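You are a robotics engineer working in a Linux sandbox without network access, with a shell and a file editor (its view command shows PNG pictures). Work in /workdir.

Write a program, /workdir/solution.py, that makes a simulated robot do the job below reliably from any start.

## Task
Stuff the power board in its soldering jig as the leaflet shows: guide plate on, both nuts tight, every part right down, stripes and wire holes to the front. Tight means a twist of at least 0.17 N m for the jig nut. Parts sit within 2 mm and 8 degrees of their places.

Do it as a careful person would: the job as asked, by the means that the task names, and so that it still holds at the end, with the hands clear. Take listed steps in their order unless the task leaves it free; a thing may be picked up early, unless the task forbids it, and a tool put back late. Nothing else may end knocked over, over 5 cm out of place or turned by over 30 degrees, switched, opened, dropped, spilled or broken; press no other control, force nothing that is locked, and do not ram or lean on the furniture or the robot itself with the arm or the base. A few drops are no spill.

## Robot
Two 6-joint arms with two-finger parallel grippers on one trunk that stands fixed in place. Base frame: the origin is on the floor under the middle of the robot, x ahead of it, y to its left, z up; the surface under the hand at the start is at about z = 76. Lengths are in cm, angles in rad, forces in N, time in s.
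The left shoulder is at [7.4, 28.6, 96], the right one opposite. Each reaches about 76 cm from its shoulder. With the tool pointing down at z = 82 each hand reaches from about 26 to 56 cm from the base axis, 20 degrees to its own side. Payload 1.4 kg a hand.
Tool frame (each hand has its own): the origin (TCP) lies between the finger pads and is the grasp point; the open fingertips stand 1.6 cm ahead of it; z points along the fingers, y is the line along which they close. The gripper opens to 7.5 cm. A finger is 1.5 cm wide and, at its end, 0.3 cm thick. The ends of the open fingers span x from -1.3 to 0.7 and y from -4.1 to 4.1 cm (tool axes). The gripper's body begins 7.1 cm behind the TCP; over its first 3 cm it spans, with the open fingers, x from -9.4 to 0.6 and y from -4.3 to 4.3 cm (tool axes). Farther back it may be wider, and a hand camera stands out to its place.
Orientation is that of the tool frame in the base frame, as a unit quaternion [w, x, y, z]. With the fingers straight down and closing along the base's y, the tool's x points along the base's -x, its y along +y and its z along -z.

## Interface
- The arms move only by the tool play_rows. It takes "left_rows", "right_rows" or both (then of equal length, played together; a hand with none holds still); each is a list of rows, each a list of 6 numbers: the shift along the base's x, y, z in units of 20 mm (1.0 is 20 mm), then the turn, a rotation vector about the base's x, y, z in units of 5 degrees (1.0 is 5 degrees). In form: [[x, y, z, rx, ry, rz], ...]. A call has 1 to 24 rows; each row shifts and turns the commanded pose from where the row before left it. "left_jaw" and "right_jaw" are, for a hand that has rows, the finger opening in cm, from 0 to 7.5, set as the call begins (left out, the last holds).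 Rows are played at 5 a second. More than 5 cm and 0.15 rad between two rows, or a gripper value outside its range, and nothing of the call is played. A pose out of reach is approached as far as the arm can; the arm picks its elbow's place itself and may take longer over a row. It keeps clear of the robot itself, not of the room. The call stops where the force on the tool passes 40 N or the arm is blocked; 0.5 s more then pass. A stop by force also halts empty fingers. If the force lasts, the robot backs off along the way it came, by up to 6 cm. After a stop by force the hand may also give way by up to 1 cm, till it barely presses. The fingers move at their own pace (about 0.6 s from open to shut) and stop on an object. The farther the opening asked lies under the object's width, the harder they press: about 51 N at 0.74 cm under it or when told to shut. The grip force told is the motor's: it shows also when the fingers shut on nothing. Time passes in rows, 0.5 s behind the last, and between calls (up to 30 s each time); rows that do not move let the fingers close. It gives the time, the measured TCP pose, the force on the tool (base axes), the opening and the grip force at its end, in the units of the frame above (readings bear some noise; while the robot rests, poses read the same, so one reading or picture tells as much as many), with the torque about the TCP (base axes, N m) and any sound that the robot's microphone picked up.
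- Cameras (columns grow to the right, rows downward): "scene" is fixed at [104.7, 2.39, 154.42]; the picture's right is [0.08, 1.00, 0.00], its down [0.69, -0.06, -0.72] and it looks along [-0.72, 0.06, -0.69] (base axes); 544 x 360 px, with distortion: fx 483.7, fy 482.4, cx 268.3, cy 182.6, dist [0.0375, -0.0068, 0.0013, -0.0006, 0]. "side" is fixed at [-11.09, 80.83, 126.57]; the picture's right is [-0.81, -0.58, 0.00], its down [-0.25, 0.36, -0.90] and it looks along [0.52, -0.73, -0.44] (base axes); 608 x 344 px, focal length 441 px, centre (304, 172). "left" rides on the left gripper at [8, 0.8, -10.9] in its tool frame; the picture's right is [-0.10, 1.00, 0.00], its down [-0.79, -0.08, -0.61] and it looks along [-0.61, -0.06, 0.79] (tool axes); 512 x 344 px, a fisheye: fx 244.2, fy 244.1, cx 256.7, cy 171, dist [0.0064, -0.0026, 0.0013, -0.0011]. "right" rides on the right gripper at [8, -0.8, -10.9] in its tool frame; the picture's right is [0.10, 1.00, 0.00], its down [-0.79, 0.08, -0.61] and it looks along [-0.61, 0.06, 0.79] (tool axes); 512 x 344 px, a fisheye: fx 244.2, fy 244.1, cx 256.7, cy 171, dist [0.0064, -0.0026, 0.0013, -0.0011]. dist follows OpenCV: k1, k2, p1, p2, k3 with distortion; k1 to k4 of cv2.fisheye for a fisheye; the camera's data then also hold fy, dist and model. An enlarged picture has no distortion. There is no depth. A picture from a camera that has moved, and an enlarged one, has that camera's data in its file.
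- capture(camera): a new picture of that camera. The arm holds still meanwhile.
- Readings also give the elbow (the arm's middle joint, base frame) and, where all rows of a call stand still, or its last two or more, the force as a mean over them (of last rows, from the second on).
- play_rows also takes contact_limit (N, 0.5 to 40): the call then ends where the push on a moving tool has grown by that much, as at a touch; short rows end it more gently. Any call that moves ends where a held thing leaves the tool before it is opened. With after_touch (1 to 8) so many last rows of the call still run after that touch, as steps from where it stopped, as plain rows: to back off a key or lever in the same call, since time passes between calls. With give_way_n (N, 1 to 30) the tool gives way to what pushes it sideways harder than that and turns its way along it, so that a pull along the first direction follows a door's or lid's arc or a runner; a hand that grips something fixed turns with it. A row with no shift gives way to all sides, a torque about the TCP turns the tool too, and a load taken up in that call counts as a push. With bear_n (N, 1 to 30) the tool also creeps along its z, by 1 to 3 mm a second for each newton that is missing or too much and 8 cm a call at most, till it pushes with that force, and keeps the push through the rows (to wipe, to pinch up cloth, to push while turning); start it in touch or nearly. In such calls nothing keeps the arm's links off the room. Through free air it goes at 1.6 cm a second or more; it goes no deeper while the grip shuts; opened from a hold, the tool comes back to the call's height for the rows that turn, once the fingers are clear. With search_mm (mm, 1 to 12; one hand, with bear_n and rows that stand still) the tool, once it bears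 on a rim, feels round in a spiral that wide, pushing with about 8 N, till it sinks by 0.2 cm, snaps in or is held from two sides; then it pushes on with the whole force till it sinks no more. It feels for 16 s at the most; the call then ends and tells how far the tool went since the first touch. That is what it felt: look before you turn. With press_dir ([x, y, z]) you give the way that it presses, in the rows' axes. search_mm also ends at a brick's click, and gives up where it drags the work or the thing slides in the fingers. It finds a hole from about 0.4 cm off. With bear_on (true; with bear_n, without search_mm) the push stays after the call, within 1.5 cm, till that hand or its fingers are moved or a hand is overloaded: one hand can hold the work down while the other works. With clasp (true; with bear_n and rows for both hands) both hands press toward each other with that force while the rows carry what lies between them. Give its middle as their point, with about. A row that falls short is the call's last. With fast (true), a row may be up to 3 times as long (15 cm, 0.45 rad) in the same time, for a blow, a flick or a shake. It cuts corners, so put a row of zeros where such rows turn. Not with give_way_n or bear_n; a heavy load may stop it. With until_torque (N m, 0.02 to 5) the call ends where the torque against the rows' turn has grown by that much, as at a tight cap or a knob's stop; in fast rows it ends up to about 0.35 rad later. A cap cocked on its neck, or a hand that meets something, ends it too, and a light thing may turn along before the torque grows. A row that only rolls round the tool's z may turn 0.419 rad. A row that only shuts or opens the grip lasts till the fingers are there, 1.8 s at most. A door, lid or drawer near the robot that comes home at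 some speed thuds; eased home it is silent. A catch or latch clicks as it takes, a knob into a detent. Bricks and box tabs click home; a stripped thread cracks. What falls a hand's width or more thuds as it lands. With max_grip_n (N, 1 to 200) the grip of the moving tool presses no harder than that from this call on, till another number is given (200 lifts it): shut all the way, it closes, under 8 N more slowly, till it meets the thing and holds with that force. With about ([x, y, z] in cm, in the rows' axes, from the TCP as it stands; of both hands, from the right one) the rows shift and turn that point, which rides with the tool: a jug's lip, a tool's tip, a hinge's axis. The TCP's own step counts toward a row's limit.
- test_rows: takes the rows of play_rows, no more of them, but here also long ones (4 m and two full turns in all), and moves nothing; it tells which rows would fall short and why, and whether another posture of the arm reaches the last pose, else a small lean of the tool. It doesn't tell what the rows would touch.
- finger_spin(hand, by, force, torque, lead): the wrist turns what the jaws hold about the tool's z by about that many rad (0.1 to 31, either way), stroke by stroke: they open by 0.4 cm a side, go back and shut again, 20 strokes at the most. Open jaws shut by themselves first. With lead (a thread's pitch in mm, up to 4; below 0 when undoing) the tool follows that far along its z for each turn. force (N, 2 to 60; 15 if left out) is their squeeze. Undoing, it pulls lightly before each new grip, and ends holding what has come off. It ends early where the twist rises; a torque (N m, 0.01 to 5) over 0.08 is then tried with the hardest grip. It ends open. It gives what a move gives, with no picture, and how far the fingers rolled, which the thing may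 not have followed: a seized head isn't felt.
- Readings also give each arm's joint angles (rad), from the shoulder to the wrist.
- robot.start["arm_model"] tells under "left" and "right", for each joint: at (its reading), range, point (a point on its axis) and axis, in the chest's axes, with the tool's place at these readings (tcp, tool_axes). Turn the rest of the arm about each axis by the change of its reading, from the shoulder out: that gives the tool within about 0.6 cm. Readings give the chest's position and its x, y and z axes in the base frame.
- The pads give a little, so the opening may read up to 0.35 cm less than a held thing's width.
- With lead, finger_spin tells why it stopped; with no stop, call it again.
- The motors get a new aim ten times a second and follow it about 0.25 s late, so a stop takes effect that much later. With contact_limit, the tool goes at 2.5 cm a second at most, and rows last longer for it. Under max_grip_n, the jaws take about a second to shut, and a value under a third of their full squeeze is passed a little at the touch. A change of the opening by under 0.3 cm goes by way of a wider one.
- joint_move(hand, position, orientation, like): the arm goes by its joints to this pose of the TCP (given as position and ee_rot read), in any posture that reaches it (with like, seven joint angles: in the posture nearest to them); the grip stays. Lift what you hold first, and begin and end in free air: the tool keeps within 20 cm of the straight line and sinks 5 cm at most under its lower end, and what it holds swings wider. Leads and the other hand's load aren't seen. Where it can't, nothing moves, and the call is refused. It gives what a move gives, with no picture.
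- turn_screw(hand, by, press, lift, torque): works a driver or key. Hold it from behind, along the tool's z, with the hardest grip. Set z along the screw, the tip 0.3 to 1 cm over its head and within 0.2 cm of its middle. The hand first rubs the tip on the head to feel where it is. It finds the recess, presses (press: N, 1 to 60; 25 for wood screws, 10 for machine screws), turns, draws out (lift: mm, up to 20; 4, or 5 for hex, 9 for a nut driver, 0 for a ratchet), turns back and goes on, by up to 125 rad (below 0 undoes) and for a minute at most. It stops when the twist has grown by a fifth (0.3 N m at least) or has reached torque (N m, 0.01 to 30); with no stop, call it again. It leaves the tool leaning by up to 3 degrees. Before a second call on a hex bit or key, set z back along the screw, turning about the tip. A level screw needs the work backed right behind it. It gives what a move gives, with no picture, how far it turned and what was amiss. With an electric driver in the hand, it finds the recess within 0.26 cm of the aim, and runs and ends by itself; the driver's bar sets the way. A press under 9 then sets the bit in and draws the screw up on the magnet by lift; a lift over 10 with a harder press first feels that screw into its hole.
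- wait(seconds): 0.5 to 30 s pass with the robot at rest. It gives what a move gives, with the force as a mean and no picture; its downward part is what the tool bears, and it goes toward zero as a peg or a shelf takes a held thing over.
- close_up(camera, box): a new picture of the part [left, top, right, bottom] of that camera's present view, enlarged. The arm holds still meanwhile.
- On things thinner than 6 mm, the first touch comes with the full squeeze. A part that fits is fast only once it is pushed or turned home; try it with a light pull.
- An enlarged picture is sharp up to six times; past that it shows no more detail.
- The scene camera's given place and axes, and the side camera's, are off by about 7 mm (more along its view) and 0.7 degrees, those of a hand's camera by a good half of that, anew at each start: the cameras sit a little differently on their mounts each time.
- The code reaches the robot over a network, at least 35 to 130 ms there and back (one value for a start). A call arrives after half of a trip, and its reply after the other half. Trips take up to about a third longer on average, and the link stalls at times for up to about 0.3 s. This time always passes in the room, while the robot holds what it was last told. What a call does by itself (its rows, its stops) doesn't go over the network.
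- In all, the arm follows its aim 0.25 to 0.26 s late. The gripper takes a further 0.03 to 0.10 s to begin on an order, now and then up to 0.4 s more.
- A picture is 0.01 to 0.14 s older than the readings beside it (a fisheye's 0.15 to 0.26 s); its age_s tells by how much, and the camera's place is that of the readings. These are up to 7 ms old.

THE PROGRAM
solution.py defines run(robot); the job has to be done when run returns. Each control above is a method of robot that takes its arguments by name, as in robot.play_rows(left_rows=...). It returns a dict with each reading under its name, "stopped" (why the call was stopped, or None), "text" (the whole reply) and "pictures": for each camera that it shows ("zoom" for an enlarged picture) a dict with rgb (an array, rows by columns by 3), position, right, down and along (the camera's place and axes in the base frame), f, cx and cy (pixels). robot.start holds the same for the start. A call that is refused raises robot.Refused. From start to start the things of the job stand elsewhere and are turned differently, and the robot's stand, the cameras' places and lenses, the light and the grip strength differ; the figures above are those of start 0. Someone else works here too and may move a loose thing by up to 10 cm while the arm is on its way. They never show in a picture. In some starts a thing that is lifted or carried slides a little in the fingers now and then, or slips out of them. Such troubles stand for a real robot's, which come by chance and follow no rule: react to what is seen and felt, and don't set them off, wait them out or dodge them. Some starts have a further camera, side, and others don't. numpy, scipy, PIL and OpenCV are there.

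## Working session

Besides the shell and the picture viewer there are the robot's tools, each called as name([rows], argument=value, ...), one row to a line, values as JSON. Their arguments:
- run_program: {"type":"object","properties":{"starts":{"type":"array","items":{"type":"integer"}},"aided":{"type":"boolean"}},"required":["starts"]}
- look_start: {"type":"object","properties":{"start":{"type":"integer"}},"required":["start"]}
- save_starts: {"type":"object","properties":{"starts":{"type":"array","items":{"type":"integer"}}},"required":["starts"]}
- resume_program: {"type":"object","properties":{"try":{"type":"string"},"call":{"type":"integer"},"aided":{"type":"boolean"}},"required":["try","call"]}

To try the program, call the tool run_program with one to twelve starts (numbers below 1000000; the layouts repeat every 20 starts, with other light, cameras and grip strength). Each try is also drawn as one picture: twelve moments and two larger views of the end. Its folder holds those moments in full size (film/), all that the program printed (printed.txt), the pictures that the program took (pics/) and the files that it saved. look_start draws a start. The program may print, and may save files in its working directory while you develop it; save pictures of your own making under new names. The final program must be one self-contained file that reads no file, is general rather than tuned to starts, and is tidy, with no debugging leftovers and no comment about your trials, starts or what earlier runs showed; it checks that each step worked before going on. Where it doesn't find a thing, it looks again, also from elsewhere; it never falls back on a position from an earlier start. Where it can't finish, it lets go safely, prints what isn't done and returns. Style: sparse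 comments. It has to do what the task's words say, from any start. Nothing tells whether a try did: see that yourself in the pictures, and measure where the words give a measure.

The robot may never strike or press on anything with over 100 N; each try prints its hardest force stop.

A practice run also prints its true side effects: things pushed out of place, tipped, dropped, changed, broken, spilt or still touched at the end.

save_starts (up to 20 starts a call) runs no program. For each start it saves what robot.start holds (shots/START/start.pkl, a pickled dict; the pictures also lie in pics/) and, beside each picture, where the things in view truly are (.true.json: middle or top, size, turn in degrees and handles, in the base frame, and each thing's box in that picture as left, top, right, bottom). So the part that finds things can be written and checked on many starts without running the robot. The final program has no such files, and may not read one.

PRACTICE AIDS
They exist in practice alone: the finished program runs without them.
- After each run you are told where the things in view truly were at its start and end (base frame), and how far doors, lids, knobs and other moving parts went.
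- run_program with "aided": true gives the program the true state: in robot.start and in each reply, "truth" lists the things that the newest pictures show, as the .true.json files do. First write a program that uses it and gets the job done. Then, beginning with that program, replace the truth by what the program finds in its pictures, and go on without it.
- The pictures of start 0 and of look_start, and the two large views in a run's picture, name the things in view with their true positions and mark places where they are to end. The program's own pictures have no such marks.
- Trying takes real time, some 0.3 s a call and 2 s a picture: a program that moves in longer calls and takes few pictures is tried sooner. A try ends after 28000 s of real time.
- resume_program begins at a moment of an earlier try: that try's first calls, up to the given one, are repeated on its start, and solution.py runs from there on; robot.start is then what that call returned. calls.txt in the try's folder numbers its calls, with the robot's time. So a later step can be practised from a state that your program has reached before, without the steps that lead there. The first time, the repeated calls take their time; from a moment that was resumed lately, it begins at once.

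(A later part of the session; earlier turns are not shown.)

```bash
cd /workdir && sed -n 1,420p src/d_job.py
```

```text
BENCH = 78.0
FAIR = np.array([0.12, 0.12, 0.2, 1.0, 1.0, 1.0])
LEANS = range(12, 52, 3)
STATIONS = [(44, 10, 90.5), (44, 18, 92), (44, 26, 90.5), (38, 13, 90), (37, 27, 91), (44, 35, 91), (50, 20, 91),
            (40, 3, 91), (31, 18, 91), (50, 28, 90)]


def tipped(home, corner, inward, height, rise):
    """A thing over its place, with one bottom corner low and drawn inward, and the far sides risen."""
    shift = np.r_[-np.sign(corner[:2]) * inward, height]
    slope = rise / (2 * corner[:2])
    return home @ pose(corner + shift, rot([-slope[1], slope[0], 0])) @ pose(-corner)


def shake(T, across, down):
    """Steps that push a thing down and to all sides in turn."""
    return [(T, (across * x, across * y, -down), 2) for x, y in ((1, 0), (0, 1), (-1, 0), (0, -1), (1, 0), (0, 0))]


def turned(axis, height, yaw):
    return raised(axis, height) @ pose(R=rz(yaw))


class Job:
    def __init__(self, robot):
        self.arms = self.left, self.right = Arm(robot, "left"), Arm(robot, "right")
        self.jig, self.board, self.plate = Jig(), Board(), Plate()
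        self.datum, self.clear = self.jig, BENCH + 6
        self.wanted = {NUT.name: len(STUDS), **{name: len(windows) for name, windows in WINDOWS.items()}}
        self.loose, self.missed = [], []

    # Getting about

    def aloft(self, arm, T):
        """A pose of the tool, raised till the hand and its load clear everything on the bench."""
        return raised(T, max(0, self.clear + (arm.load.hang if arm.load else 2) - T[2, 3]))

    def park(self, arm):
        arm.go(self.aloft(arm, arm.tool), pose((26, arm.way * 44, 95), DOWN), step=4.5)

    def travel(self, arm, goal, **options):
        for other in self.arms:
            if other is not arm and other.way * other.tool[1, 3] < 41:
                self.park(other)
        if apart(goal, arm.tool) < 2:
            return arm.go(goal, step=1.2, **options)
        return arm.go(self.aloft(arm, arm.tool), self.aloft(arm, goal), goal, step=3.0, **options)

    def lookout(self, arm, x, y, z, yaw=0.0, jaw=7.5):
        """Brings the hand over a place, leaning out as far as its reach needs."""
        for lean in range(0, 46, 3):
            T = pose((x, y, z), rz(yaw) @ ry(-lean) @ DOWN)
            if arm.reaches(T):
                return self.travel(arm, T, jaw=jaw)

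    # Finding things

    def learn(self, arm):
        for x, y, jaw in ((38, 18, 4.5), (40, 10, 3.0), (36, 26, 5.0), (42, 18, 3.5)):
            self.lookout(arm, x, arm.way * y, 94, jaw=jaw)
            if arm.learn_camera():
                return
        raise Trouble("can't make out the %s hand's fingers" % arm.side)

    def level_by(self, arm, view, seen):
        """Corrects the arm's tilt by a thing that lies level, and gives that thing's place."""
        if seen is None or tilt_of(inv(view.world) @ seen) > 10:
            return None
        arm.observe(view, seen, levelled(inv(view.world) @ seen), (9, 9, 9, 0.001, 0.001, 1))
        return levelled(inv(view.world) @ seen)

    def search(self, thing, yaws=np.arange(0, 360, 4)):
        arm = self.left
        stations = [(38, 18), (38, 36), (38, 2), (30, 26), (30, 8), (42, 48), (44, 26)]
        for x, y in sorted(stations, key=lambda s: norm(arm.tool[:2, 3] - s)):
            self.lookout(arm, x, y, 94)
            view = arm.look()
            seen = thing.seek(view, np.array([x + 5, y, BENCH]), 24, yaws)
            if seen is not None and tilt_of(inv(view.world) @ seen) < 12:
                thing.place = levelled(inv(view.world) @ seen)
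                return
        raise Trouble("can't find the " + thing.name)

    def anchor(self, arm, view, slack=0.6, seek=True):
        """Corrects the arm's pose by the jig, or by the guide plate once that is on."""
        T = self.datum.place
        seen = self.datum.match(view, view.world @ T, slack, slack < 0.7) if slack < 2 else None
        if seen is None and seek:
            seen = self.datum.seek(view, T[:3, 3], 2 * slack + 1, yaw_of(T) + np.arange(-12, 13, 3))
        if seen is not None:
            arm.observe(view, seen, T)
        return seen is not None

    def calibrate(self, arm):
        """Looks at the jig from several sides."""
        done = 0
        for x, y, z, yaw in ((-7, 6, 11, 0), (-6, -3, 9, 0), (-2, 9, 8, -30), (-9, 1, 8, 20), (-3, 4, 13, 0), (-8, 9, 14, 0)):
            self.lookout(arm, *self.datum.place[:3, 3] + (x, arm.way * y, z), arm.way * yaw)
            done += self.anchor(arm, arm.look(), (4, 1.5, 0.8)[min(done, 2)])
            if done == 4:
                return
        if done < 2:
            raise Trouble("lost sight of the jig")

    def spot(self, view, kind, x, y, radius):
        """The places near a point where a view shows a loose small thing of a kind."""
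        plate, places = self.plate.place, []
        for T in view.scan(kind, np.array([x, y, plate[2, 3] + kind.rests]), radius, yaw_of(plate) + kind.yaws)[:8]:
            seen = kind.match(view, view.world @ T, 0.4)
            if seen is not None and not inside(*gap(plate, inv(view.world) @ seen)[:2], 0, 0, 30, 17):
                places.append(levelled(inv(view.world) @ seen))
        return places

    def pieces(self, kind, among=None):
        return [piece for piece in (self.loose if among is None else among) if piece.name == kind.name]

    def doubts(self, piece):
        return sum(apart(piece.place, other.place) < 1.5 for other in self.pieces(piece, self.missed))

    def take_stock(self, kind):
        """Looks over the bench till it knows of enough loose things of a kind, and notes the others on its way."""
        missed = self.pieces(kind, self.missed)
        likely = missed[-1].place[:2, 3] if missed else apply(self.plate.place, kind.likely)[:2]
        stations = [(arm, (x, arm.way * y, z)) for arm in self.arms for x, y, z in STATIONS]
        for arm, station in sorted(stations, key=lambda s: norm(likely - s[1][:2])):
            if sum(not self.doubts(piece) for piece in self.pieces(kind)) >= self.wanted[kind.name]:
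                return
            self.lookout(arm, *station)
            view = arm.look()
            self.anchor(arm, view, seek=False)
            for other in [NUT] + PARTS:
                for T in self.spot(view, other, *station[:2], 15) if self.wanted[other.name] else ():
                    if all(apart(T, piece.place) > 1.5 for piece in self.pieces(other)):
                        self.loose.append(other.at(T))
        if not self.pieces(kind):
            raise Trouble("can't find a " + kind.name)

    def sight_large(self, arm, thing, box=Arm.MIDDLE, leeway=1.5):
        view, before = arm.look(box), thing.place
        seen = thing.match(view, view.world @ before, 0.8)
        if seen is None:
            seen = thing.seek(view, before[:3, 3], 14, np.arange(0, 360, 4))
        thing.place = self.level_by(arm, view, seen)
        if thing.place is None or norm(gap(before, thing.place)[:3]) > leeway:
            raise Trouble("the %s isn't where it was" % thing.name)

    def sight_small(self, arm, piece):
        view = arm.look(Arm.MIDDLE)
        self.anchor(arm, view, seek=False)
        seen = piece.match(view, view.world @ piece.place, 0.5)
        places = self.spot(view, piece, *piece.place[:2, 3], 1.5) if seen is None else [levelled(inv(view.world) @ seen)]
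        if not places:
            self.missed.append(piece)
            raise Trouble("a %s isn't where it was" % piece.name)
        piece.place = places[0]

    # Handling

    def pick(self, arm, thing, grasp):
        small = isinstance(thing, Block)
        if thing in self.loose:
            self.loose.remove(thing)
        for height in thing.looks:
            self.travel(arm, raised(thing.place, height) @ grasp, jaw=thing.length + 2.0)
            (self.sight_small if small else self.sight_large)(arm, thing)
        arm.go(thing.place @ grasp, step=0.6)
        arm.settle(thing.place @ grasp, FAIR, PAD)
        local = inv(arm.tool) @ thing.place
        arm.grip(0)
        if not -0.55 < arm.opening - thing.length < 0.3:
            arm.grip(thing.length + 2.0)
            raise Trouble("the fingers missed the " + thing.name)
        if small:
            # The pads centre a small thing, and turn it till its ends lie flat on them.
            skew = np.cross(local[:3, 0], grasp[0, :3])
            skew -= thing.round_ * (skew @ local[:3, 2]) * local[:3, 2]
            local = pose(local[:3, 3] * (1, 0, 1), rot(skew) @ local[:3, :3])
        arm.load, arm.local, arm.span = thing, local, arm.opening
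        arm.go(self.aloft(arm, arm.tool), step=1.5)
        if small:
            self.check_load(arm, arm.look(Arm.NEAR))

    def check_load(self, arm, view):
        seen = arm.load.match_held(view, arm.eye @ arm.local)
        if seen is not None:
            arm.local = inv(arm.eye) @ seen
        arm.load.hide(view, arm.eye @ arm.local)

    def glance(self, arm):
        """Looks how the load sits in the hand, and where the hand is over the jig."""
        view = arm.look(Arm.MIDDLE if isinstance(arm.load, Block) else Arm.WIDE)
        self.check_load(arm, view)
        self.anchor(arm, view)

    def line_up(self, arm, landing, height, within, point=(0, 0, 0)):
        """Brings the held thing to where a dip by this height lands a point of it within these cm and degrees."""
        if apart(arm.tool @ arm.local, landing) > 3:
            self.travel(arm, self.aloft(arm, landing @ inv(arm.local)))
            self.glance(arm)
        for attempt in range(4):
            goal, spot = arm.over(landing @ inv(arm.local), height), apply(arm.local, point)
            if attempt == 0:
                arm.go(goal, step=0.8)
            elif arm.near(goal, 1.4 * np.array(within), spot, arc=True):
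                return
            arm.settle(goal, np.array(within), spot, arc=True)
            self.glance(arm)

    def let_go(self, arm, play, height):
        arm.load = None
        arm.go(arm.tool, free=False, rest=0)
        arm.grip(arm.opening + play)
        arm.go(raised(arm.tool, height), step=1.0)

    def put_down(self, arm, T):
        thing = arm.load
        self.travel(arm, self.aloft(arm, T @ inv(arm.local)))
        arm.go(raised(T, 0.8) @ inv(arm.local), step=1.2)
        arm.bear([(T, (0, 0, 0), 3), (T, (0, 0, -2.5), 3)])
        thing.place = levelled(arm.tool @ arm.local)
        self.let_go(arm, 2.0, 3)
        if isinstance(thing, Block):
            self.loose.append(thing)

    def put_back(self):
        for arm in self.arms:
            if arm.load:
                self.put_down(arm, arm.load.place)

    def persist(self, step, *args):
        """Tries a step again where it goes wrong."""
        for left in range(4, -1, -1):
            try:
                return step(*args)
            except Trouble as trouble:
                if not left:
                    raise
                print("Trying again:", trouble)
                self.put_back()

    # The leaflet's steps

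    def survey(self):
        self.learn(self.right)
        self.learn(self.left)
        self.search(self.jig, np.arange(-150, -29, 4))
        self.lookout(self.left, *self.jig.place[:2, 3] - (7, 0), 92)
        self.sight_large(self.left, self.jig, Arm.WIDE, 8)
        self.clear = self.jig.place[2, 3] + 4.2
        self.calibrate(self.left)

    def seat_board(self):
        arm, board, corner = self.left, self.board, np.array([-10, -6.5, -0.16])
        if board.place is None:
            self.search(board)
        self.pick(arm, board, board.grasp)
        home = raised(self.jig.place, -0.4)
        for _ in range(3):
            self.line_up(arm, tipped(home, corner, 0.22, 0.5, 0.65), 0.6, (0.1, 0.1, 0.25, 0.5, 0.8, 0.4))
            arm.dip(1.3)
            arm.bear([(tipped(home, corner, 0.1, -0.05, 0.65), (0, 0, -2), 2), (tipped(home, corner, 0, 0, 0.5), (-3, -3, -2), 4),
                      (home, (-3, -3, -4), 5), (home, (0, 0, -5), 3)])
            self.glance(arm)
            if (np.abs(arm.held_off(home)) < (0.25, 0.25, 0.15, 0.6, 0.45, 0.8)).all():
                return self.let_go(arm, 2.0, 5)
        raise Trouble("the board won't go down into the jig")

    def fit_plate(self):
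        arm, plate = self.left, self.plate
        if plate.place is None:
            self.search(plate)
        self.pick(arm, plate, plate.grasp)
        home = raised(self.jig.place, 0.33)
        for _ in range(4):
            self.line_up(arm, raised(home, 2.0), 1.0, (0.06, 0.06, 0.25, 0.4, 0.8, 0.25))
            arm.dip(1.9)
            if arm.held_off(home)[2] > 1.2:
                arm.bear(shake(raised(home, 1.4), 1.5, 1.5))
            for _ in range(3):
                if 0.2 < arm.held_off(home)[2] < 1.5:
                    arm.bear([(raised(home, max(0, arm.held_off(home)[2] - 1.2)), (0, 0, 0), 3)] + shake(home, 2, 3))
            self.glance(arm)
            if (np.abs(arm.held_off(home)) < (0.25, 0.25, 0.3, 1.0, 0.8, 1.0)).all():
                break
            arm.go(raised(arm.tool, 3 - arm.held_off(home)[2]), step=0.6)
        else:
            raise Trouble("the guide plate won't go down over the studs")
        self.let_go(arm, 2.0, 5)
        plate.place, plate.blocks = home, plate.blocks + [(*SINK, 2.6 + BOARD_TOP)]
        self.sight_large(arm, plate)
        self.datum = plate

    def turning_room(self, axis):
        """The arm, lean and range of yaws that make the longest stroke about a stud."""
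        best = (0,)
        for arm, lean in itertools.product(self.arms, (10, 20)):
            def fits(yaw):
                return all(arm.reaches(turned(axis, z, yaw) @ NUT.pinch(lean), 0.03) for z in (1.2, 3.0))

            ends = [list(itertools.takewhile(fits, range(0, way * 130, way * 5))) for way in (1, -1)]
            if ends[0] and ends[0][-1] - ends[1][-1] - lean > best[0]:
                best = (ends[0][-1] - ends[1][-1] - lean, arm, lean, ends[0][-1], ends[1][-1])
        if best[0] < 30:
            raise Trouble("a stud is out of reach")
        return best[1:]

    def start_nut(self, axis, arm, lean, first, last):
        """Sets a nut on a stud and turns it till a light pull doesn't lift it."""
        self.take_stock(NUT)
        nut = min(self.pieces(NUT), key=lambda piece: (self.doubts(piece), apart(piece.place, axis)))
        self.pick(arm, nut, nut.pinch(lean))
        start = min(first - 10, last + 120)
        for _ in range(4):
            self.line_up(arm, turned(axis, 2.6, start), 0.6, (0.05, 0.05, 0.25, 1.0, 1.0, 4.0))
            arm.dip(1.4)
            arm.bear(shake(turned(axis, 2.1, start), 1.5, 3))
            say('nut down', arm.held_off(turned(axis, 0, start)))
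            arm.bear([(turned(axis, 2.1, yaw), (0, 0, -3), 1) for yaw in np.linspace(start, last, 12)])
            say('nut turned', arm.held_off(turned(axis, 0, last)))
            arm.bear([(turned(axis, 2.1, last), (0, 0, 4), 4)])
            say('nut pulled', arm.held_off(turned(axis, 0, last)))
            if (np.abs(arm.held_off(turned(axis, 2.0, last))[:3]) < 0.35).all():
                arm.bear([(turned(axis, 2.1, last), (0, 0, 0), 3)])
                arm.load = None
                self.wanted[NUT.name] -= 1
                return
            arm.go(turned(axis, 3.3, last) @ inv(arm.local), step=0.6)
        raise Trouble("the nut won't start on its stud")

    def regrip(self, axis, height, arm, lean, first, last):
        """Opens the hand, swings it back round a nut, and gives the nut's height."""
        grasp = NUT.pinch(lean)
        arm.grip(NUT.length + 2, rows=2)
        swing = [(turned(axis, height + 0.5, yaw), (0, 0, 0), 1) for yaw in np.linspace(last, first, (first - last) // 22 + 2)]
        arm.bear(swing + [(turned(axis, height, first), (0, 0, 0), 2)], local=inv(grasp), free=True, fast=True)
        view = arm.look(Arm.MIDDLE)
        self.anchor(arm, view)
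        seen = NUT.fit(view, view.world @ raised(axis, height), (0.03, 0.03, 0.3, 0.002, 0.002, 0.002))
        say('nut', seen is not None and gap(axis, inv(view.world) @ seen)[:3])
        if seen is not None:
            height = gap(axis, inv(view.world) @ seen)[2]
        arm.settle(turned(axis, height, first) @ grasp, np.array([0.25, 0.25, 0.15, 2, 2, 4]), PAD, tries=3)
        return height

    def twist(self, arm, axis, height, first, last, step, **options):
        """Turns the nut in the fingers, and gives the twist at the end."""
        steps = [(turned(axis, height, yaw), (0, 0, 0), 1) for yaw in np.linspace(first, last, int((first - last) / step) + 2)]
        arm.bear(steps, local=inv(arm.tool) @ turned(axis, height, first), **options)
        return arm.reply[arm.side + "_wrist_torque"][2]

    def least_lean(self, arm, kind, *places):
        for lean in LEANS:
            grasps = [T @ kind.pinch(lean) for T in places]
            if all(arm.reaches(T) and arm.reaches(raised(T, self.clear + kind.hang - T[2, 3])) for T in grasps):
                return lean
        return np.inf

    def best_way(self, kind, home):
        """The lean, the arm and the piece that take a loose part to its place with the least stretching."""
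        ways = [(self.least_lean(arm, kind, piece.place, home), arm, piece) for arm in self.arms for piece in self.pieces(kind)]
        way = min(ways, key=lambda way: way[0] + 0.25 * self.least_lean(way[1], kind, home) + 20 * self.doubts(way[2]))
        if np.isinf(way[0]):
            raise Trouble("no arm reaches both a %s and its window" % kind.name)
        return way

    def insert(self, arm, home):
        """Lowers the held part's pins into its window, catches its lowest corner in the window's corner and rights it."""
        part, side = arm.load, -arm.way
        corner = np.r_[np.array([side * part.length, -part.width]) * (0.354 if part.round_ else 0.5), -part.height]
        rise = 0.1 + 0.1 * np.abs(corner[:2])
        for inward in (0.0, -0.12, 0.12, 0.0):
            self.line_up(arm, tipped(home, corner, inward, PIN - BOARD_TOP, rise), 0.4, (0.08, 0.08, 0.25, 1.5, 1.5, 0.7), corner)
            arm.dip(1.1)
            note(arm, 'dipped', home, corner)
            height = max(0.45, apply(inv(home) @ arm.tool @ arm.local, corner)[2] + part.height - 0.3)
            arm.bear([(tipped(home, corner, 0.25, height, rise), (-1.5 * side, 1.5, -0.5), 3)], corner)
            note(arm, 'swept', home, corner)
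            caught = tipped(home, corner, 0, 0.45, rise)
            arm.bear([(caught, (4 * side, 0, -1), 3), (caught, (3 * side, -4, -1), 3)], corner)
            note(arm, 'pushed', home, corner)
            arm.bear([(raised(home, 0.4), (2 * side, -2, -2), 3), (home, (0, 0, -3), 3)], corner)
            note(arm, 'pressed', home, corner)
            for _ in range(2):
                off = arm.held_off(home)
                if 0.2 < off[2] < 1.0 and norm(off[:2]) < 0.45:
                    arm.bear(shake(home, 2.5, 3), (0, 0, -part.height))
                    note(arm, 'shaken', home, corner)
            if (np.abs(arm.held_off(home)[:3]) < (0.4, 0.4, 0.33)).all():
                return
            arm.go(raised(arm.tool, 2.0 - arm.held_off(home)[2]), step=0.6)
            self.glance(arm)
        raise Trouble("the %s won't go into its window" % part.name)

    def stands_off(self, arm, kind, home):
        """How far a fitted part is seen to be from its place, in cm and rad."""
        view = arm.look(Arm.MIDDLE)
        self.anchor(arm, view)
        for x, y, w, h, top in self.plate.blocks:
            if y < gap(self.plate.place, home)[1] - 1:
                view.hide(view.world @ self.plate.place, np.vstack([corners(x, y, w, h, 0), corners(x, y, w, h, top)]), 2)
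        seen = kind.fit(view, view.world @ home, (0.15, 0.15, 0.4, 0.002, 0.002, kind.yaw_spread), 1.0)
        return None if seen is None else gap(home, inv(view.world) @ seen)

    def fit_part(self, kind, window):
        home = self.plate.place @ pose((*window, BOARD_TOP + kind.height))
        self.take_stock(kind)
        lean, arm, piece = self.best_way(kind, home)
        self.pick(arm, piece, piece.pinch(lean))
        self.insert(arm, home)
        self.let_go(arm, 0.8, 2.5)
        self.plate.blocks.append((*window, kind.length, kind.width, BOARD_TOP + kind.height))
        self.wanted[kind.name] -= 1
        return self.stands_off(arm, kind, home), arm.side, lean
```

```bash
cd /workdir && cat src/a_look.py src/b_view.py
```

```text
# Colours relative to the fingers' grey: red against green, yellow against blue, brightness.
PALETTE = [("grey", (-0.05, -0.07, 0.19)), ("grey", (-0.03, -0.05, 0.28)), ("grey", (-0.04, -0.03, 0.08)),
           ("black", (0.0, 0.0, -0.03)), ("black", (0.0, 0.05, -0.15)), ("black", (0.15, 0.05, -0.1)),
           ("bench", (-0.27, 0.0, 0.06)), ("bench", (-0.2, 0.05, -0.05)),
           ("green", (-0.55, 0.0, 0.15)), ("green", (-0.9, 0.05, 0.1)), ("green", (-0.3, -0.02, 0.22)),
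           ("green", (-0.55, 0.2, 0.05)),
           ("khaki", (0.03, 0.25, 0.22)), ("khaki", (0.04, 0.3, 0.12)),
           ("brown", (0.3, 0.2, 0.05)), ("brown", (0.38, 0.3, -0.05)), ("brown", (0.2, 0.12, 0.08)),
           ("pink", (0.18, 0.05, 0.23)), ("pink", (0.25, 0.12, 0.18)),
           ("red", (1.05, 0.55, 0.1)), ("orange", (0.75, 0.73, 0.15)),
           ("yellow", (0.24, 0.75, 0.17)),
           ("blue", (-0.25, -0.65, 0.1)), ("blue", (-0.05, -0.35, 0.03))]

# The inner edge, tip and outer edge of a finger in tool axes, y measured from its pad.
FINGER = [((-2.29, 0.01, -0.43), (-0.55, 0, 1.6), 10), ((-0.55, 0, 1.6), (0.45, 0, 1.6), 6),
          ((0.48, 0.02, 1.67), (0.55, 0.17, 1.67), 3), ((0.6, 0.305, 1.42), (0.58, 0.84, -1.48), 10)]
FINGER_HULLS = [[(0.65, 0.3, 1.67), (0.5, 0, 1.67), (-0.55, 0, 1.6), (-2.3, 0, -0.4), (0.8, 0.75, -1.5), (0.8, 0, -1.5)],
                [(-2.3, 0, -0.4), (0.8, 0.75, -1.5), (0.8, 0, -1.5), (1.1, 2.6, -5), (1.1, 2.6, -7), (1.1, 0, -7), (-7, 0.2, -6)]]
GRIPPER_BODY = [(x, y, z) for x in (-9, 1.0) for y in (-5.5, 5.5) for z in (-6.9, -9)]
PAD = np.array([-0.2, 0, 1.2])


def finger_edges(opening):
    left = [line(*[np.multiply(p, (1, -1, 1)) - (0, opening / 2, 0) for p in (b, a)], n, 1) for a, b, n in FINGER]
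    right = [line(*[np.add(p, (0, opening / 2, 0)) for p in (a, b)], n, 1) for a, b, n in FINGER]
    return np.vstack(left + right) * [1, 1, 1, 1, 1, 1, -1]


def hold(point, lean):
    """A grasp in a thing's axes: the fingers close along its length and the camera is at its front."""
    return pose(point, rz(90) @ ry(-lean) @ DOWN)


def inside(x, y, cx, cy, w, h):
    return (abs(x - cx) < w / 2) & (abs(y - cy) < h / 2)


# The kit. Each thing's axes: x along its length, -y to its front, z up.

WINDOWS = {
    "two-way terminal": [(-7.2, -5.1)],
    "three-way terminal": [(-2.4, -5.1), (2.4, -5.1), (7.2, -5.1)],
    "relay": [(-8.0, -2.2), (-4.4, -2.2), (4.4, -2.2), (8.0, -2.2)],
    "small capacitor": [(4.4, 1.0), (7.8, 1.0)],
    "film capacitor": [(-8.0, 0.6), (-4.2, 0.6)],
    "ring choke": [(-2.0, 4.8)],
    "transformer": [(-7.2, 4.0)],
    "large capacitor": [(3.0, 4.5), (7.4, 4.5)],
}
SIZES = {"two-way terminal": (1.8, 1.4, 2.1), "three-way terminal": (2.4, 1.4, 2.1), "relay": (2.0, 1.6, 2.1),
         "small capacitor": (1.6, 1.6, 2.5), "film capacitor": (2.6, 1.2, 2.2), "ring choke": (2.8, 1.6, 3.3),
         "transformer": (4.2, 3.5, 3.1), "large capacitor": (2.5, 2.5, 3.5), "nut": (2.4, 2.4, 0.8)}
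ROUND = ("small capacitor", "large capacitor")
STUDS = [(-11.4, 0.0), (11.4, 1.8)]
SINK = (0.0, 1.2, 3.4, 1.4)
HANDLE = (0.0, -2.0, 3.0, 1.4)
# Heights above the guide plate's top, once that is on.
BOARD_TOP, FOAM_TOP, MAT_TOP, TIGHT_NUT_TOP = -0.7, -2.2, -2.7, 1.2
PIN = 0.5


class Large:
    cell, extent, levels, enough = 0.3, 15.5, (0,), 0.2
    hang, looks, place = 3.0, (5.0, 2.2), None

    def image(self, view):
        return view.contrast(*self.colours)

    def hide(self, view, T):
        view.hide(T, self.rim[:, :3], 4)
        x, y, w, h, top = self.blocks[0]
        view.hide(T, np.vstack([corners(x, y, w, h, 0), corners(x, y, w, h, top)]))

    def match(self, view, T, slack, level=False):
        """Refines a pose that is within about slack cm of the thing's. Gives None if the thing isn't there."""
        turn = 0.03 * slack + 0.005
        spread = np.r_[[slack] * 3, [0.003 if level else turn] * 2, turn]
        reach = min(20.0, slack * view.f / max(T[2, 3], 10))
        guesses = [T]
        if reach > 5:
            guesses.append(view.fit(T, self.border, spread, np.geomspace(reach, 4, 4), self.image(view) * 30)[0])
        T, _ = max((view.fit(T, self.edges, spread, (4, 2.5, 1.5, 1.5), view.redness) for T in guesses), key=lambda fit: fit[1])
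        T, share = view.fit(T, self.edges, (1, 1, 1, 0.03, 0.03, 0.03) if level else spread, (1.5,), view.redness)
        view.covariance = view.covariance * self.doubt ** 2
        return T if share > 0.6 and view.points > 40 else None

    def match_held(self, view, T):
        seen = self.match(view, T, 0.5)
        return self.match(view, T, 2.0) if seen is None else seen

    def seek(self, view, centre, radius, yaws):
        """Searches a view for the thing lying level near a point."""
        for height in (0, 1.5, -1.5):
            fits, turns = [], (0, 180)[:1 + (np.ptp(yaws) > 180)]
            for T, turn in itertools.product(view.scan(self, centre + (0, 0, height), radius, yaws)[:1], turns):
                fit = self.match(view, view.world @ T @ pose(R=rz(turn)), 2.0)
                if fit is not None:
                    fits.append((view.points, fit))
            if fits:
                return self.match(view, max(fits, key=lambda f: f[0])[1], 0.3)
        return None


class Plate(Large):
    name, colours, doubt = "guide plate", ("khaki",), 2
    length, grasp = HANDLE[2], hold((*HANDLE[:2], 2.3), 0)
    openings = [(x, y, SIZES[k][0] + 0.08, SIZES[k][1] + 0.08, k in ROUND) for k in WINDOWS for x, y in WINDOWS[k]]
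    openings.append((0.0, 1.2, 3.78, 1.78, False))
    rims = np.vstack([ring(x, y, w / 2, 0, 1) if round_ else outline(x, y, w, h, 0, 1) for x, y, w, h, round_ in openings])
    rim = outline(0, 0, 24.4, 13.4, 0, -1, 0.6)

    def __init__(self):
        self.blocks = [(*HANDLE, 2.2)]

    def edges(self, eye):
        return unblocked(np.vstack([self.rims, lowered(self.rim, 0.4 * facing(self.rim, eye))]), eye, self.blocks)

    def border(self, eye):
        rim = signed(self.rim, -COLOUR)
        return unblocked(np.vstack([signed(self.rims[::2], COLOUR), rim, rim]), eye, self.blocks)

    def stencil(self, x, y):
        holes = np.any([inside(x, y, *o[:4]) for o in self.openings], axis=0)
        return 2.0 * (inside(x, y, 0, 0, 24.4, 13.4) & ~holes) - inside(x, y, 0, 0, 25.4, 14.4)


class Board(Large):
    name, colours, doubt = "board", ("green",), 2
    length, grasp = SINK[2], hold((*SINK[:2], 2.7), 6)
    legs = {"two-way terminal": [(-0.4, 0), (0.4, 0)], "three-way terminal": [(-0.75, 0), (0, 0), (0.75, 0)],
            "relay": corners(0, 0, 1.2, 0.8, 0)[:, :2], "small capacitor": [(0, -0.375), (0, 0.375)],
            "film capacitor": [(-1, 0), (1, 0)], "ring choke": corners(0, 0, 1.8, 0.8, 0)[:, :2],
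            "transformer": corners(0, 0, 2.0, 2.5, 0)[:, :2], "large capacitor": [(0, -0.5), (0, 0.5)]}
    pads = np.vstack([ring(x + i, y + j, 0.23, 0, -1, 6) for k, pins in legs.items() for x, y in WINDOWS[k] for i, j in pins])
    rim = outline(0, 0, 20, 13, 0)
    blocks = [(*SINK, 2.6)]

    def edges(self, eye):
        return unblocked(np.vstack([self.pads, lowered(self.rim, 0.16 * facing(self.rim, eye))]), eye, self.blocks)

    def border(self, eye):
        return signed(self.rim, -COLOUR)

    def stencil(self, x, y):
        return 2.0 * (inside(x, y, 0, 0, 20, 13) & ~inside(x, y, *SINK)) - inside(x, y, 0, 0, 22, 15)


class Jig(Large):
    name, colours, doubt = "jig", ("brown",), 5
    rim = outline(0, 0, 24.96, 14.96, 0)
    label = np.vstack([outline(0, -7.15, 6, 0.5, 0, -1, 0.2), line((3, -7.3, 0), (3, -7, 0), 14, -1),
                       line((-3, -7, 0), (-3, -7.3, 0), 14, -1)])

    def edges(self, eye):
        return np.vstack([signed(self.rim[~facing(self.rim, eye + (0, -2, 0))], -COLOUR), self.label])

    def border(self, eye):
        foot = lowered(self.rim, 1.7 * facing(self.rim, eye))
        return np.vstack([signed(foot[::2], -COLOUR), signed(self.label[-28:], COLOUR)])

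    def stencil(self, x, y):
        frame = inside(x, y, 0, 0, 25, 15) & ~inside(x, y, 0, 0, 19.4, 12.4) & ~inside(x, y, 0, -7.15, 6, 0.6)
        return 2.0 * frame - (inside(x, y, 0, 0, 27, 17) & ~inside(x, y, 0, 0, 16, 9))


class Block:
    """A small thing. Its origin is the middle of its top."""
    cell, enough, round_, depth, looks = 0.1, 0.5, False, 0.45, (3.0, 1.5)
    yaws, yaw_spread, likely = np.arange(-75, 76, 15), 0.15, (24, 0, 0)

    def __init__(self, name, *colours):
        self.name, self.colours = name, colours
        self.length, self.width, self.height = SIZES[name]
        self.extent = np.hypot(self.length, self.width) / 2 + 0.5
        self.levels, self.hang, self.rests = (0, -self.height), self.height + 0.7, FOAM_TOP + self.height

    def at(self, place):
        piece = copy.copy(self)
        piece.place = place
        return piece

    def pinch(self, lean):
        """A grasp with the fingertips' lowest corner a set depth under the top."""
        return hold((0, 0, 0.7 * np.sin(np.radians(lean - 12)) - self.depth), lean) @ pose(-PAD)

    def hide(self, view, T):
        top = ring(0, 0, self.length / 2, 0, n=12)[:, :3] if self.round_ else corners(0, 0, self.length, self.width, 0)
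        view.hide(T, np.vstack([top, top - (0, 0, self.height + 0.5)]))

    def image(self, view):
        return view.contrast(*self.colours)

    def stencil(self, x, y):
        return 2.0 * inside(x, y, 0, 0, self.length, self.width) - inside(x, y, 0, 0, self.length + 0.8, self.width + 0.8)

    def border(self, eye):
        return signed(prism(eye, self.length, self.width, 0, -self.height, self.round_)[0], -COLOUR)

    def edges(self, eye):
        return np.vstack(prism(eye, self.length - 0.04, self.width - 0.04, -0.01, 0.01 - self.height))

    def marked(self, view, T):
        """Whether the colours tell it from other things of a like outline."""
        return True

    def fit(self, view, T, spread, sunk=0.0):
        """Refines a pose, of which the lowest cm may be sunk out of sight. Gives None if the thing isn't there."""
        def shown(model):
            return lambda eye: (lambda edges: edges[edges[:, 2] > sunk - self.height - 0.1])(model(eye))

        prior, colour, pixels, slack = T, view.contrast(*self.colours) * 30, view.f / max(T[2, 3], 5), max(spread[:2])
        if slack > 0.3:
            T, _ = view.fit(T, shown(self.border), spread, np.geomspace(max(slack * pixels, 3), 3, 3), colour)
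        T, share = view.fit(T, shown(self.edges), spread, (max(0.2 * pixels, 3), 3, 2, 1.5), colour, 3, prior)
        return T if share > 0.65 and view.points > 20 else None

    def match(self, view, T, slack, height=0.4):
        T = self.fit(view, T, (slack, slack, height, 0.002, 0.002, self.yaw_spread))
        return T if T is not None and self.marked(view, T) else None

    def match_held(self, view, T):
        turn = self.yaw_spread if self.round_ else 0.008
        seen = self.fit(view, T, (0.1, 0.2, 0.12, 0.02, 0.006, turn))
        return self.fit(view, T, (0.2, 0.6, 0.6, 0.15, 0.02, turn)) if seen is None else seen


class Terminal(Block):
    """A block with wire holes in its front."""

    def __init__(self, name, holes, *colours):
        super().__init__(name, *colours)
        front = pose((0, -self.width / 2, 0), rx(90))
        rims = np.vstack([outline(x, -0.7, 0.4, 0.56, 0, 1, 0.14) for x in holes])
        self.holes = np.c_[apply(front, rims[:, :3]), rims[:, 3:6] @ front[:3, :3].T, rims[:, 6]]
        self.spots = np.array([[(x, -self.width / 2, z) for x in holes] for z in (-0.7, -1.5)])

    def shows_front(self, eye):
        return bool(eye[1] < -0.3 * norm(eye))

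    def edges(self, eye):
        body = prism(eye, self.length - 0.04, self.width - 0.04, -0.01, 0.06 - self.height)
        return np.vstack([*body] + [self.holes] * self.shows_front(eye))

    def marked(self, view, T):
        holes, wall = view.sample(view.project(T, self.spots))[..., 1]
        return not self.shows_front(inv(T)[:3, 3]) or (holes < 0.85 * wall).all()


class Choke(Block):
    depth, enough = 1.3, 0.35
    MIDDLE, CORE, WINDING = np.array([0, 0, -1.4]), 0.75, 0.45

    def __init__(self, *args):
        super().__init__(*args)
        self.levels = (-0.7, -1.6)

    def stencil(self, x, y):
        return 2.0 * inside(x, y, 0, 0, 2.2, 1.0) - inside(x, y, 0, 0, 3.2, 2.0)

    def border(self, eye):
        return self.edges(eye)

    def edges(self, eye):
        base = signed(prism(eye, self.length - 0.03, self.width - 0.04, -2.33, 0.01 - self.height)[0], 1)
        toward = (eye - base[:, :3]) / norm(eye - base[:, :3], axis=1, keepdims=True)
        passing = base[:, None, :3] + toward[:, None] * np.arange(0, 4, 0.2)[:, None] - self.MIDDLE
        base = base[(np.hypot(norm(passing[..., ::2], axis=2) - self.CORE, passing[..., 1]) > 0.65).all(1)]
        a = np.radians(np.arange(-20, 201, 8))
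        out, along = np.c_[np.cos(a), 0 * a, np.sin(a)], np.c_[-np.sin(a), 0 * a, np.cos(a)]
        core = self.MIDDLE + self.CORE * out
        side = np.cross(along, eye - core)
        side *= np.sign((side * out).sum(1, keepdims=True)) / norm(side, axis=1, keepdims=True)
        return np.vstack([base, np.c_[core + self.WINDING * side, np.cross(eye - core, side), np.full(len(a), -COLOUR)]])

    def marked(self, view, T):
        return view.share_of(T, line((-1.3, -0.8, -2.5), (1.3, -0.8, -2.5), 12), "black", "bench", "brown") > 0.6


class Can(Block):
    """An upright capacitor with a bright top in a dark rim, and a stripe down its front."""
    round_, enough, depth, yaws = True, 0.3, 0.7, np.zeros(1)

    def __init__(self, name, disc, stripe, *colours):
        super().__init__(name, *colours)
        self.disc, self.stripe, self.levels = disc, stripe, (0,)

    def image(self, view):
        brightness = np.log(view.smooth[..., 0] + 10)
        bright = np.clip(5 * (brightness - cv2.GaussianBlur(brightness, (0, 0), 5)), -1, 1)
        return np.where(view.where("grey", "blue", "black"), bright, 0)

    def stencil(self, x, y):
        r = np.hypot(x, y)
        return 1.0 * (abs(r - self.disc + 0.2) < 0.15) - (abs(r - (self.disc + self.length / 2) / 2) < 0.09)

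    def border(self, eye):
        disc = ring(0, 0, self.disc, 0, -1, 40)
        return disc[(disc[:, 1] > 0) | (abs(disc[:, 0]) > self.stripe + 0.05)]

    def edges(self, eye):
        r = self.length / 2
        rim = ring(0, 0, r - 0.02, -0.05, 1, 40)
        x, y = self.stripe, -np.sqrt(r ** 2 - self.stripe ** 2)
        stripe = [line((-x, y, -0.3), (-x, y, -self.height), 12, -1), line((x, y, -self.height), (x, y, -0.3), 12, -1),
                  line((-x, y, -self.height), (x, y, -self.height), 6, -1)]
        return np.vstack([self.border(eye), rim[~facing(rim, eye)]] + stripe * int(eye[1] < -abs(eye[0]) / 2))

    def marked(self, view, T):
        wall = np.vstack([ring(0, 0, self.length / 2, z) for z in (-0.3, -0.7, -1.1)])
        wall = wall[facing(wall, inv(T)[:3, 3]) & (abs(wall[:, 0]) > self.stripe + 0.1)]
        return view.share_of(T, np.vstack([wall, ring(0, 0, self.disc + 0.1, 0)]), *self.colours) > 0.3


class Knurled(Block):
    round_, depth, yaws, yaw_spread, likely = True, 0.25, np.zeros(1), 0.002, (-2, -7, 0)

    def __init__(self, *args):
        super().__init__(*args)
        self.hang, self.rests = TIGHT_NUT_TOP + 1, MAT_TOP + TIGHT_NUT_TOP

    def stencil(self, x, y):
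        r = np.hypot(x, y)
        return 2.0 * (r < 1.2) - (r < 1.6)

    def edges(self, eye):
        top, foot = ring(0, 0, 1.228, -0.05, n=48), ring(0, 0, 1.246, -0.86, n=48)
        return np.vstack([top[~facing(top, eye)], foot[facing(foot, eye)], ring(0, 0, 0.316, 0, 1)])


NUT = Knurled("nut", "yellow", "khaki")
PARTS = [Terminal("two-way terminal", (-0.41, 0.41), "grey"), Terminal("three-way terminal", (-0.74, 0, 0.74), "green", "bench"),
         Block("relay", "orange", "red"), Can("small capacitor", 0.587, 0.305, "blue"), Block("film capacitor", "yellow"),
         Choke("ring choke", "orange", "yellow", "red"), Block("transformer", "blue"),
         Can("large capacitor", 1.04, 0.48, "black", "brown", "bench")]


class View:
    """An undistorted picture from a hand's camera. Poses given to it map a thing's axes to the camera's."""

    def __init__(self, picture):
        self.rgb = picture["rgb"]
        self.f = picture["f"]
        self.centre = np.array([picture["cx"], picture["cy"]])
        self.size = np.array(self.rgb.shape[1::-1])
        self.smooth = cv2.GaussianBlur(self.rgb.astype(np.float32), (0, 0), 0.7)
        self.hidden = np.zeros(self.rgb.shape[:2], np.uint8)

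    def project(self, T, X):
        Y = apply(T, X)
        return Y[..., :2] / np.maximum(Y[..., 2:], 0.5) * self.f + self.centre

    def hide(self, T, X, margin=3):
        hull = cv2.convexHull(np.clip(self.project(T, X), -5000, 5000).astype(np.int32))
        cv2.fillConvexPoly(self.hidden, hull, 1)
        cv2.polylines(self.hidden, [hull], True, 1, 2 * margin)

    def shows(self, u, margin=3):
        inside = ((u > margin) & (u < self.size - 1 - margin)).all(-1)
        i = np.clip(np.rint(u), 0, self.size - 1).astype(int)
        return inside & (self.hidden[i[..., 1], i[..., 0]] == 0)

    def sample(self, u, image=None):
        u = np.asarray(u, np.float32)
        flat = u.reshape(-1, 2)
        flat = np.resize(flat, (len(flat) // 1024 + 1, 1024, 2))
        image = self.smooth if image is None else image
        out = cv2.remap(image, flat, None, cv2.INTER_LINEAR, borderMode=cv2.BORDER_REPLICATE)
        return out.reshape((-1,) + image.shape[2:])[:u.size // 2].reshape(u.shape[:-1] + image.shape[2:])

    def normals(self, T, edges):
        u = self.project(T, edges[:, :3])
        t = self.project(T, edges[:, :3] + 0.01 * edges[:, 3:6]) - u
        t /= norm(t, axis=1, keepdims=True) + 1e-9
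        return u, np.c_[-t[:, 1], t[:, 0]]

    def find_edges(self, T, edges, reach, colour=None, least=2.0):
        """For each model point, the strongest step in the picture along its normal."""
        u, n = self.normals(T, edges)
        s = np.arange(-reach - 1, reach + 1.01, 0.5)
        t = np.c_[n[:, 1], -n[:, 0]]
        spots = u[:, None, None] + n[:, None, None] * s[:, None, None] + t[:, None, None] * np.array([-1.5, 0, 1.5])[:, None]
        profile = self.sample(spots).mean(2)
        if colour is not None:
            profile = np.where(np.abs(edges[:, 6:, None]) == COLOUR, self.sample(spots, colour).mean(2)[..., None], profile)
        step = profile[:, 2:] - profile[:, :-2]
        power = norm(step, axis=2) * (step.sum(2) * edges[:, 6:] >= 0)
        s = s[1:-1]
        k = np.arange(len(u))
        i = np.argmax((power * np.exp(-0.5 * (s / reach) ** 2))[:, 1:-1], axis=1) + 1
        for _ in range(2):
            i = np.clip(i + (power[k, i + 1] > power[k, i]) - (power[k, i - 1] > power[k, i]), 1, len(s) - 2)
        a, b, c = power[k, i - 1], power[k, i], power[k, i + 1]
        d = s[i] + 0.5 * np.clip(0.5 * (a - c) / np.minimum(a - 2 * b + c, -1e-6), -1, 1)
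        seen = self.shows(u)
        found = u + n * d[:, None]
        return found, n, seen, seen & (b > least) & self.shows(found)

    def fit(self, T, model, spread, reaches=(6, 3, 1.5), colour=None, least=2.0, prior=None):
        """Moves T till the model's edges lie on the picture's. Returns it with the share of points that agree."""
        prior = T if prior is None else prior
        weight = 1 / np.maximum(np.asarray(spread, float), 1e-6)
        for reach in reaches:
            edges = model(inv(T)[:3, 3]) if callable(model) else model
            found, n, seen, good = self.find_edges(T, edges, reach, colour, least)
            X, found, n = edges[good, :3], found[good], n[good]
            for _ in range(4):
                Y = apply(T, X)
                miss = ((Y[:, :2] / Y[:, 2:] * self.f + self.centre - found) * n).sum(1)
                g = np.c_[n, -(n * Y[:, :2]).sum(1) / Y[:, 2]] * self.f / Y[:, 2:] @ T[:3, :3]
                J = np.c_[g, np.cross(X, g)]
                w = 1 / (1 + (miss / max(0.5, reach / 3)) ** 2) / max(0.7, reach / 3) ** 2
                H = J.T @ (J * w[:, None]) + np.diag(weight ** 2)
                T = T @ nudge(-np.linalg.solve(H, J.T @ (w * miss) + weight ** 2 * gap(prior, T)))
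        self.covariance = inv(H)
        self.points = int((np.abs(miss) < 1).sum())
        return T, self.points / max(seen.sum(), 12)

    def balance(self, grey):
        """Sorts the pixels by colour, given how the grey of the fingers looks."""
        c = self.smooth / (grey / grey.mean()).astype(np.float32)
        self.redness = np.maximum(c[..., 0] - c[..., 1], 0)
        total = c.sum(2) + 10
        self.tint = np.dstack([3 * (c[..., 0] - c[..., 1]) / total,
                               3 * ((c[..., 0] + c[..., 1]) / 2 - c[..., 2]) / total,
                               0.2 * np.log(total / (grey.sum() + 10), dtype=np.float32)])
        tints = np.array([t for _, t in PALETTE], np.float32)
        self.labels = np.argmax(self.tint @ tints.T - (tints ** 2).sum(1) / 2, axis=2)

    def where(self, *colours):
        return np.isin([name for name, _ in PALETTE], colours)[self.labels] & (self.hidden == 0)

    def share_of(self, T, points, *colours):
        """The share of these points in sight that have one of the colours."""
        u = self.project(T, points[:, :3])
        u = np.rint(u[self.shows(u)]).astype(int)
        return self.where(*colours)[u[:, 1], u[:, 0]].sum() / max(len(u), 1)

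    def contrast(self, *colours):
        """+1 on these colours, -1 on others, 0 where the view is hidden."""
        return cv2.GaussianBlur(2 * self.where(*colours).astype(np.float32) - (self.hidden == 0), (0, 0), 1.0)

    def scan(self, thing, centre, radius, yaws):
        """Level poses at the centre's height where the view is like a thing's stencil of +1 and -1, the best first."""
        n, m = int(radius / thing.cell), int(thing.extent / thing.cell)
        grid = np.stack(np.meshgrid(*[np.arange(-n - m, n + m + 1) * thing.cell] * 2), -1)
        X, image, layers = np.dstack([grid, 0 * grid[..., 0]]) + centre, thing.image(self), []
        for level in thing.levels:
            u = self.project(self.world, X + (0, 0, level))
            layers.append(self.sample(u, image) * (self.shows(u) & (apply(self.world, X)[..., 2] > 1)))
        top, scores = cv2.GaussianBlur(np.min(layers, 0).astype(np.float32), (0, 0), 3 * thing.cell), []
        for yaw in yaws:
            local = grid[n:-n, n:-n] @ rz(yaw)[:2, :2]
            form = thing.stencil(local[..., 0], local[..., 1]).astype(np.float32)
            form /= 2 * np.where(form > 0, (form > 0).sum(), (form < 0).sum())
            scores.append(cv2.matchTemplate(top, form, cv2.TM_CCORR))
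        best = np.max(scores, 0)
        peaks = np.argwhere((best > thing.enough) & (best == cv2.dilate(best, np.ones((15, 15)))))
        return [pose(X[j + m, i + m], rz(yaws[np.argmax([s[j, i] for s in scores])]))
                for j, i in sorted(peaks, key=lambda p: -best[tuple(p)])]
```

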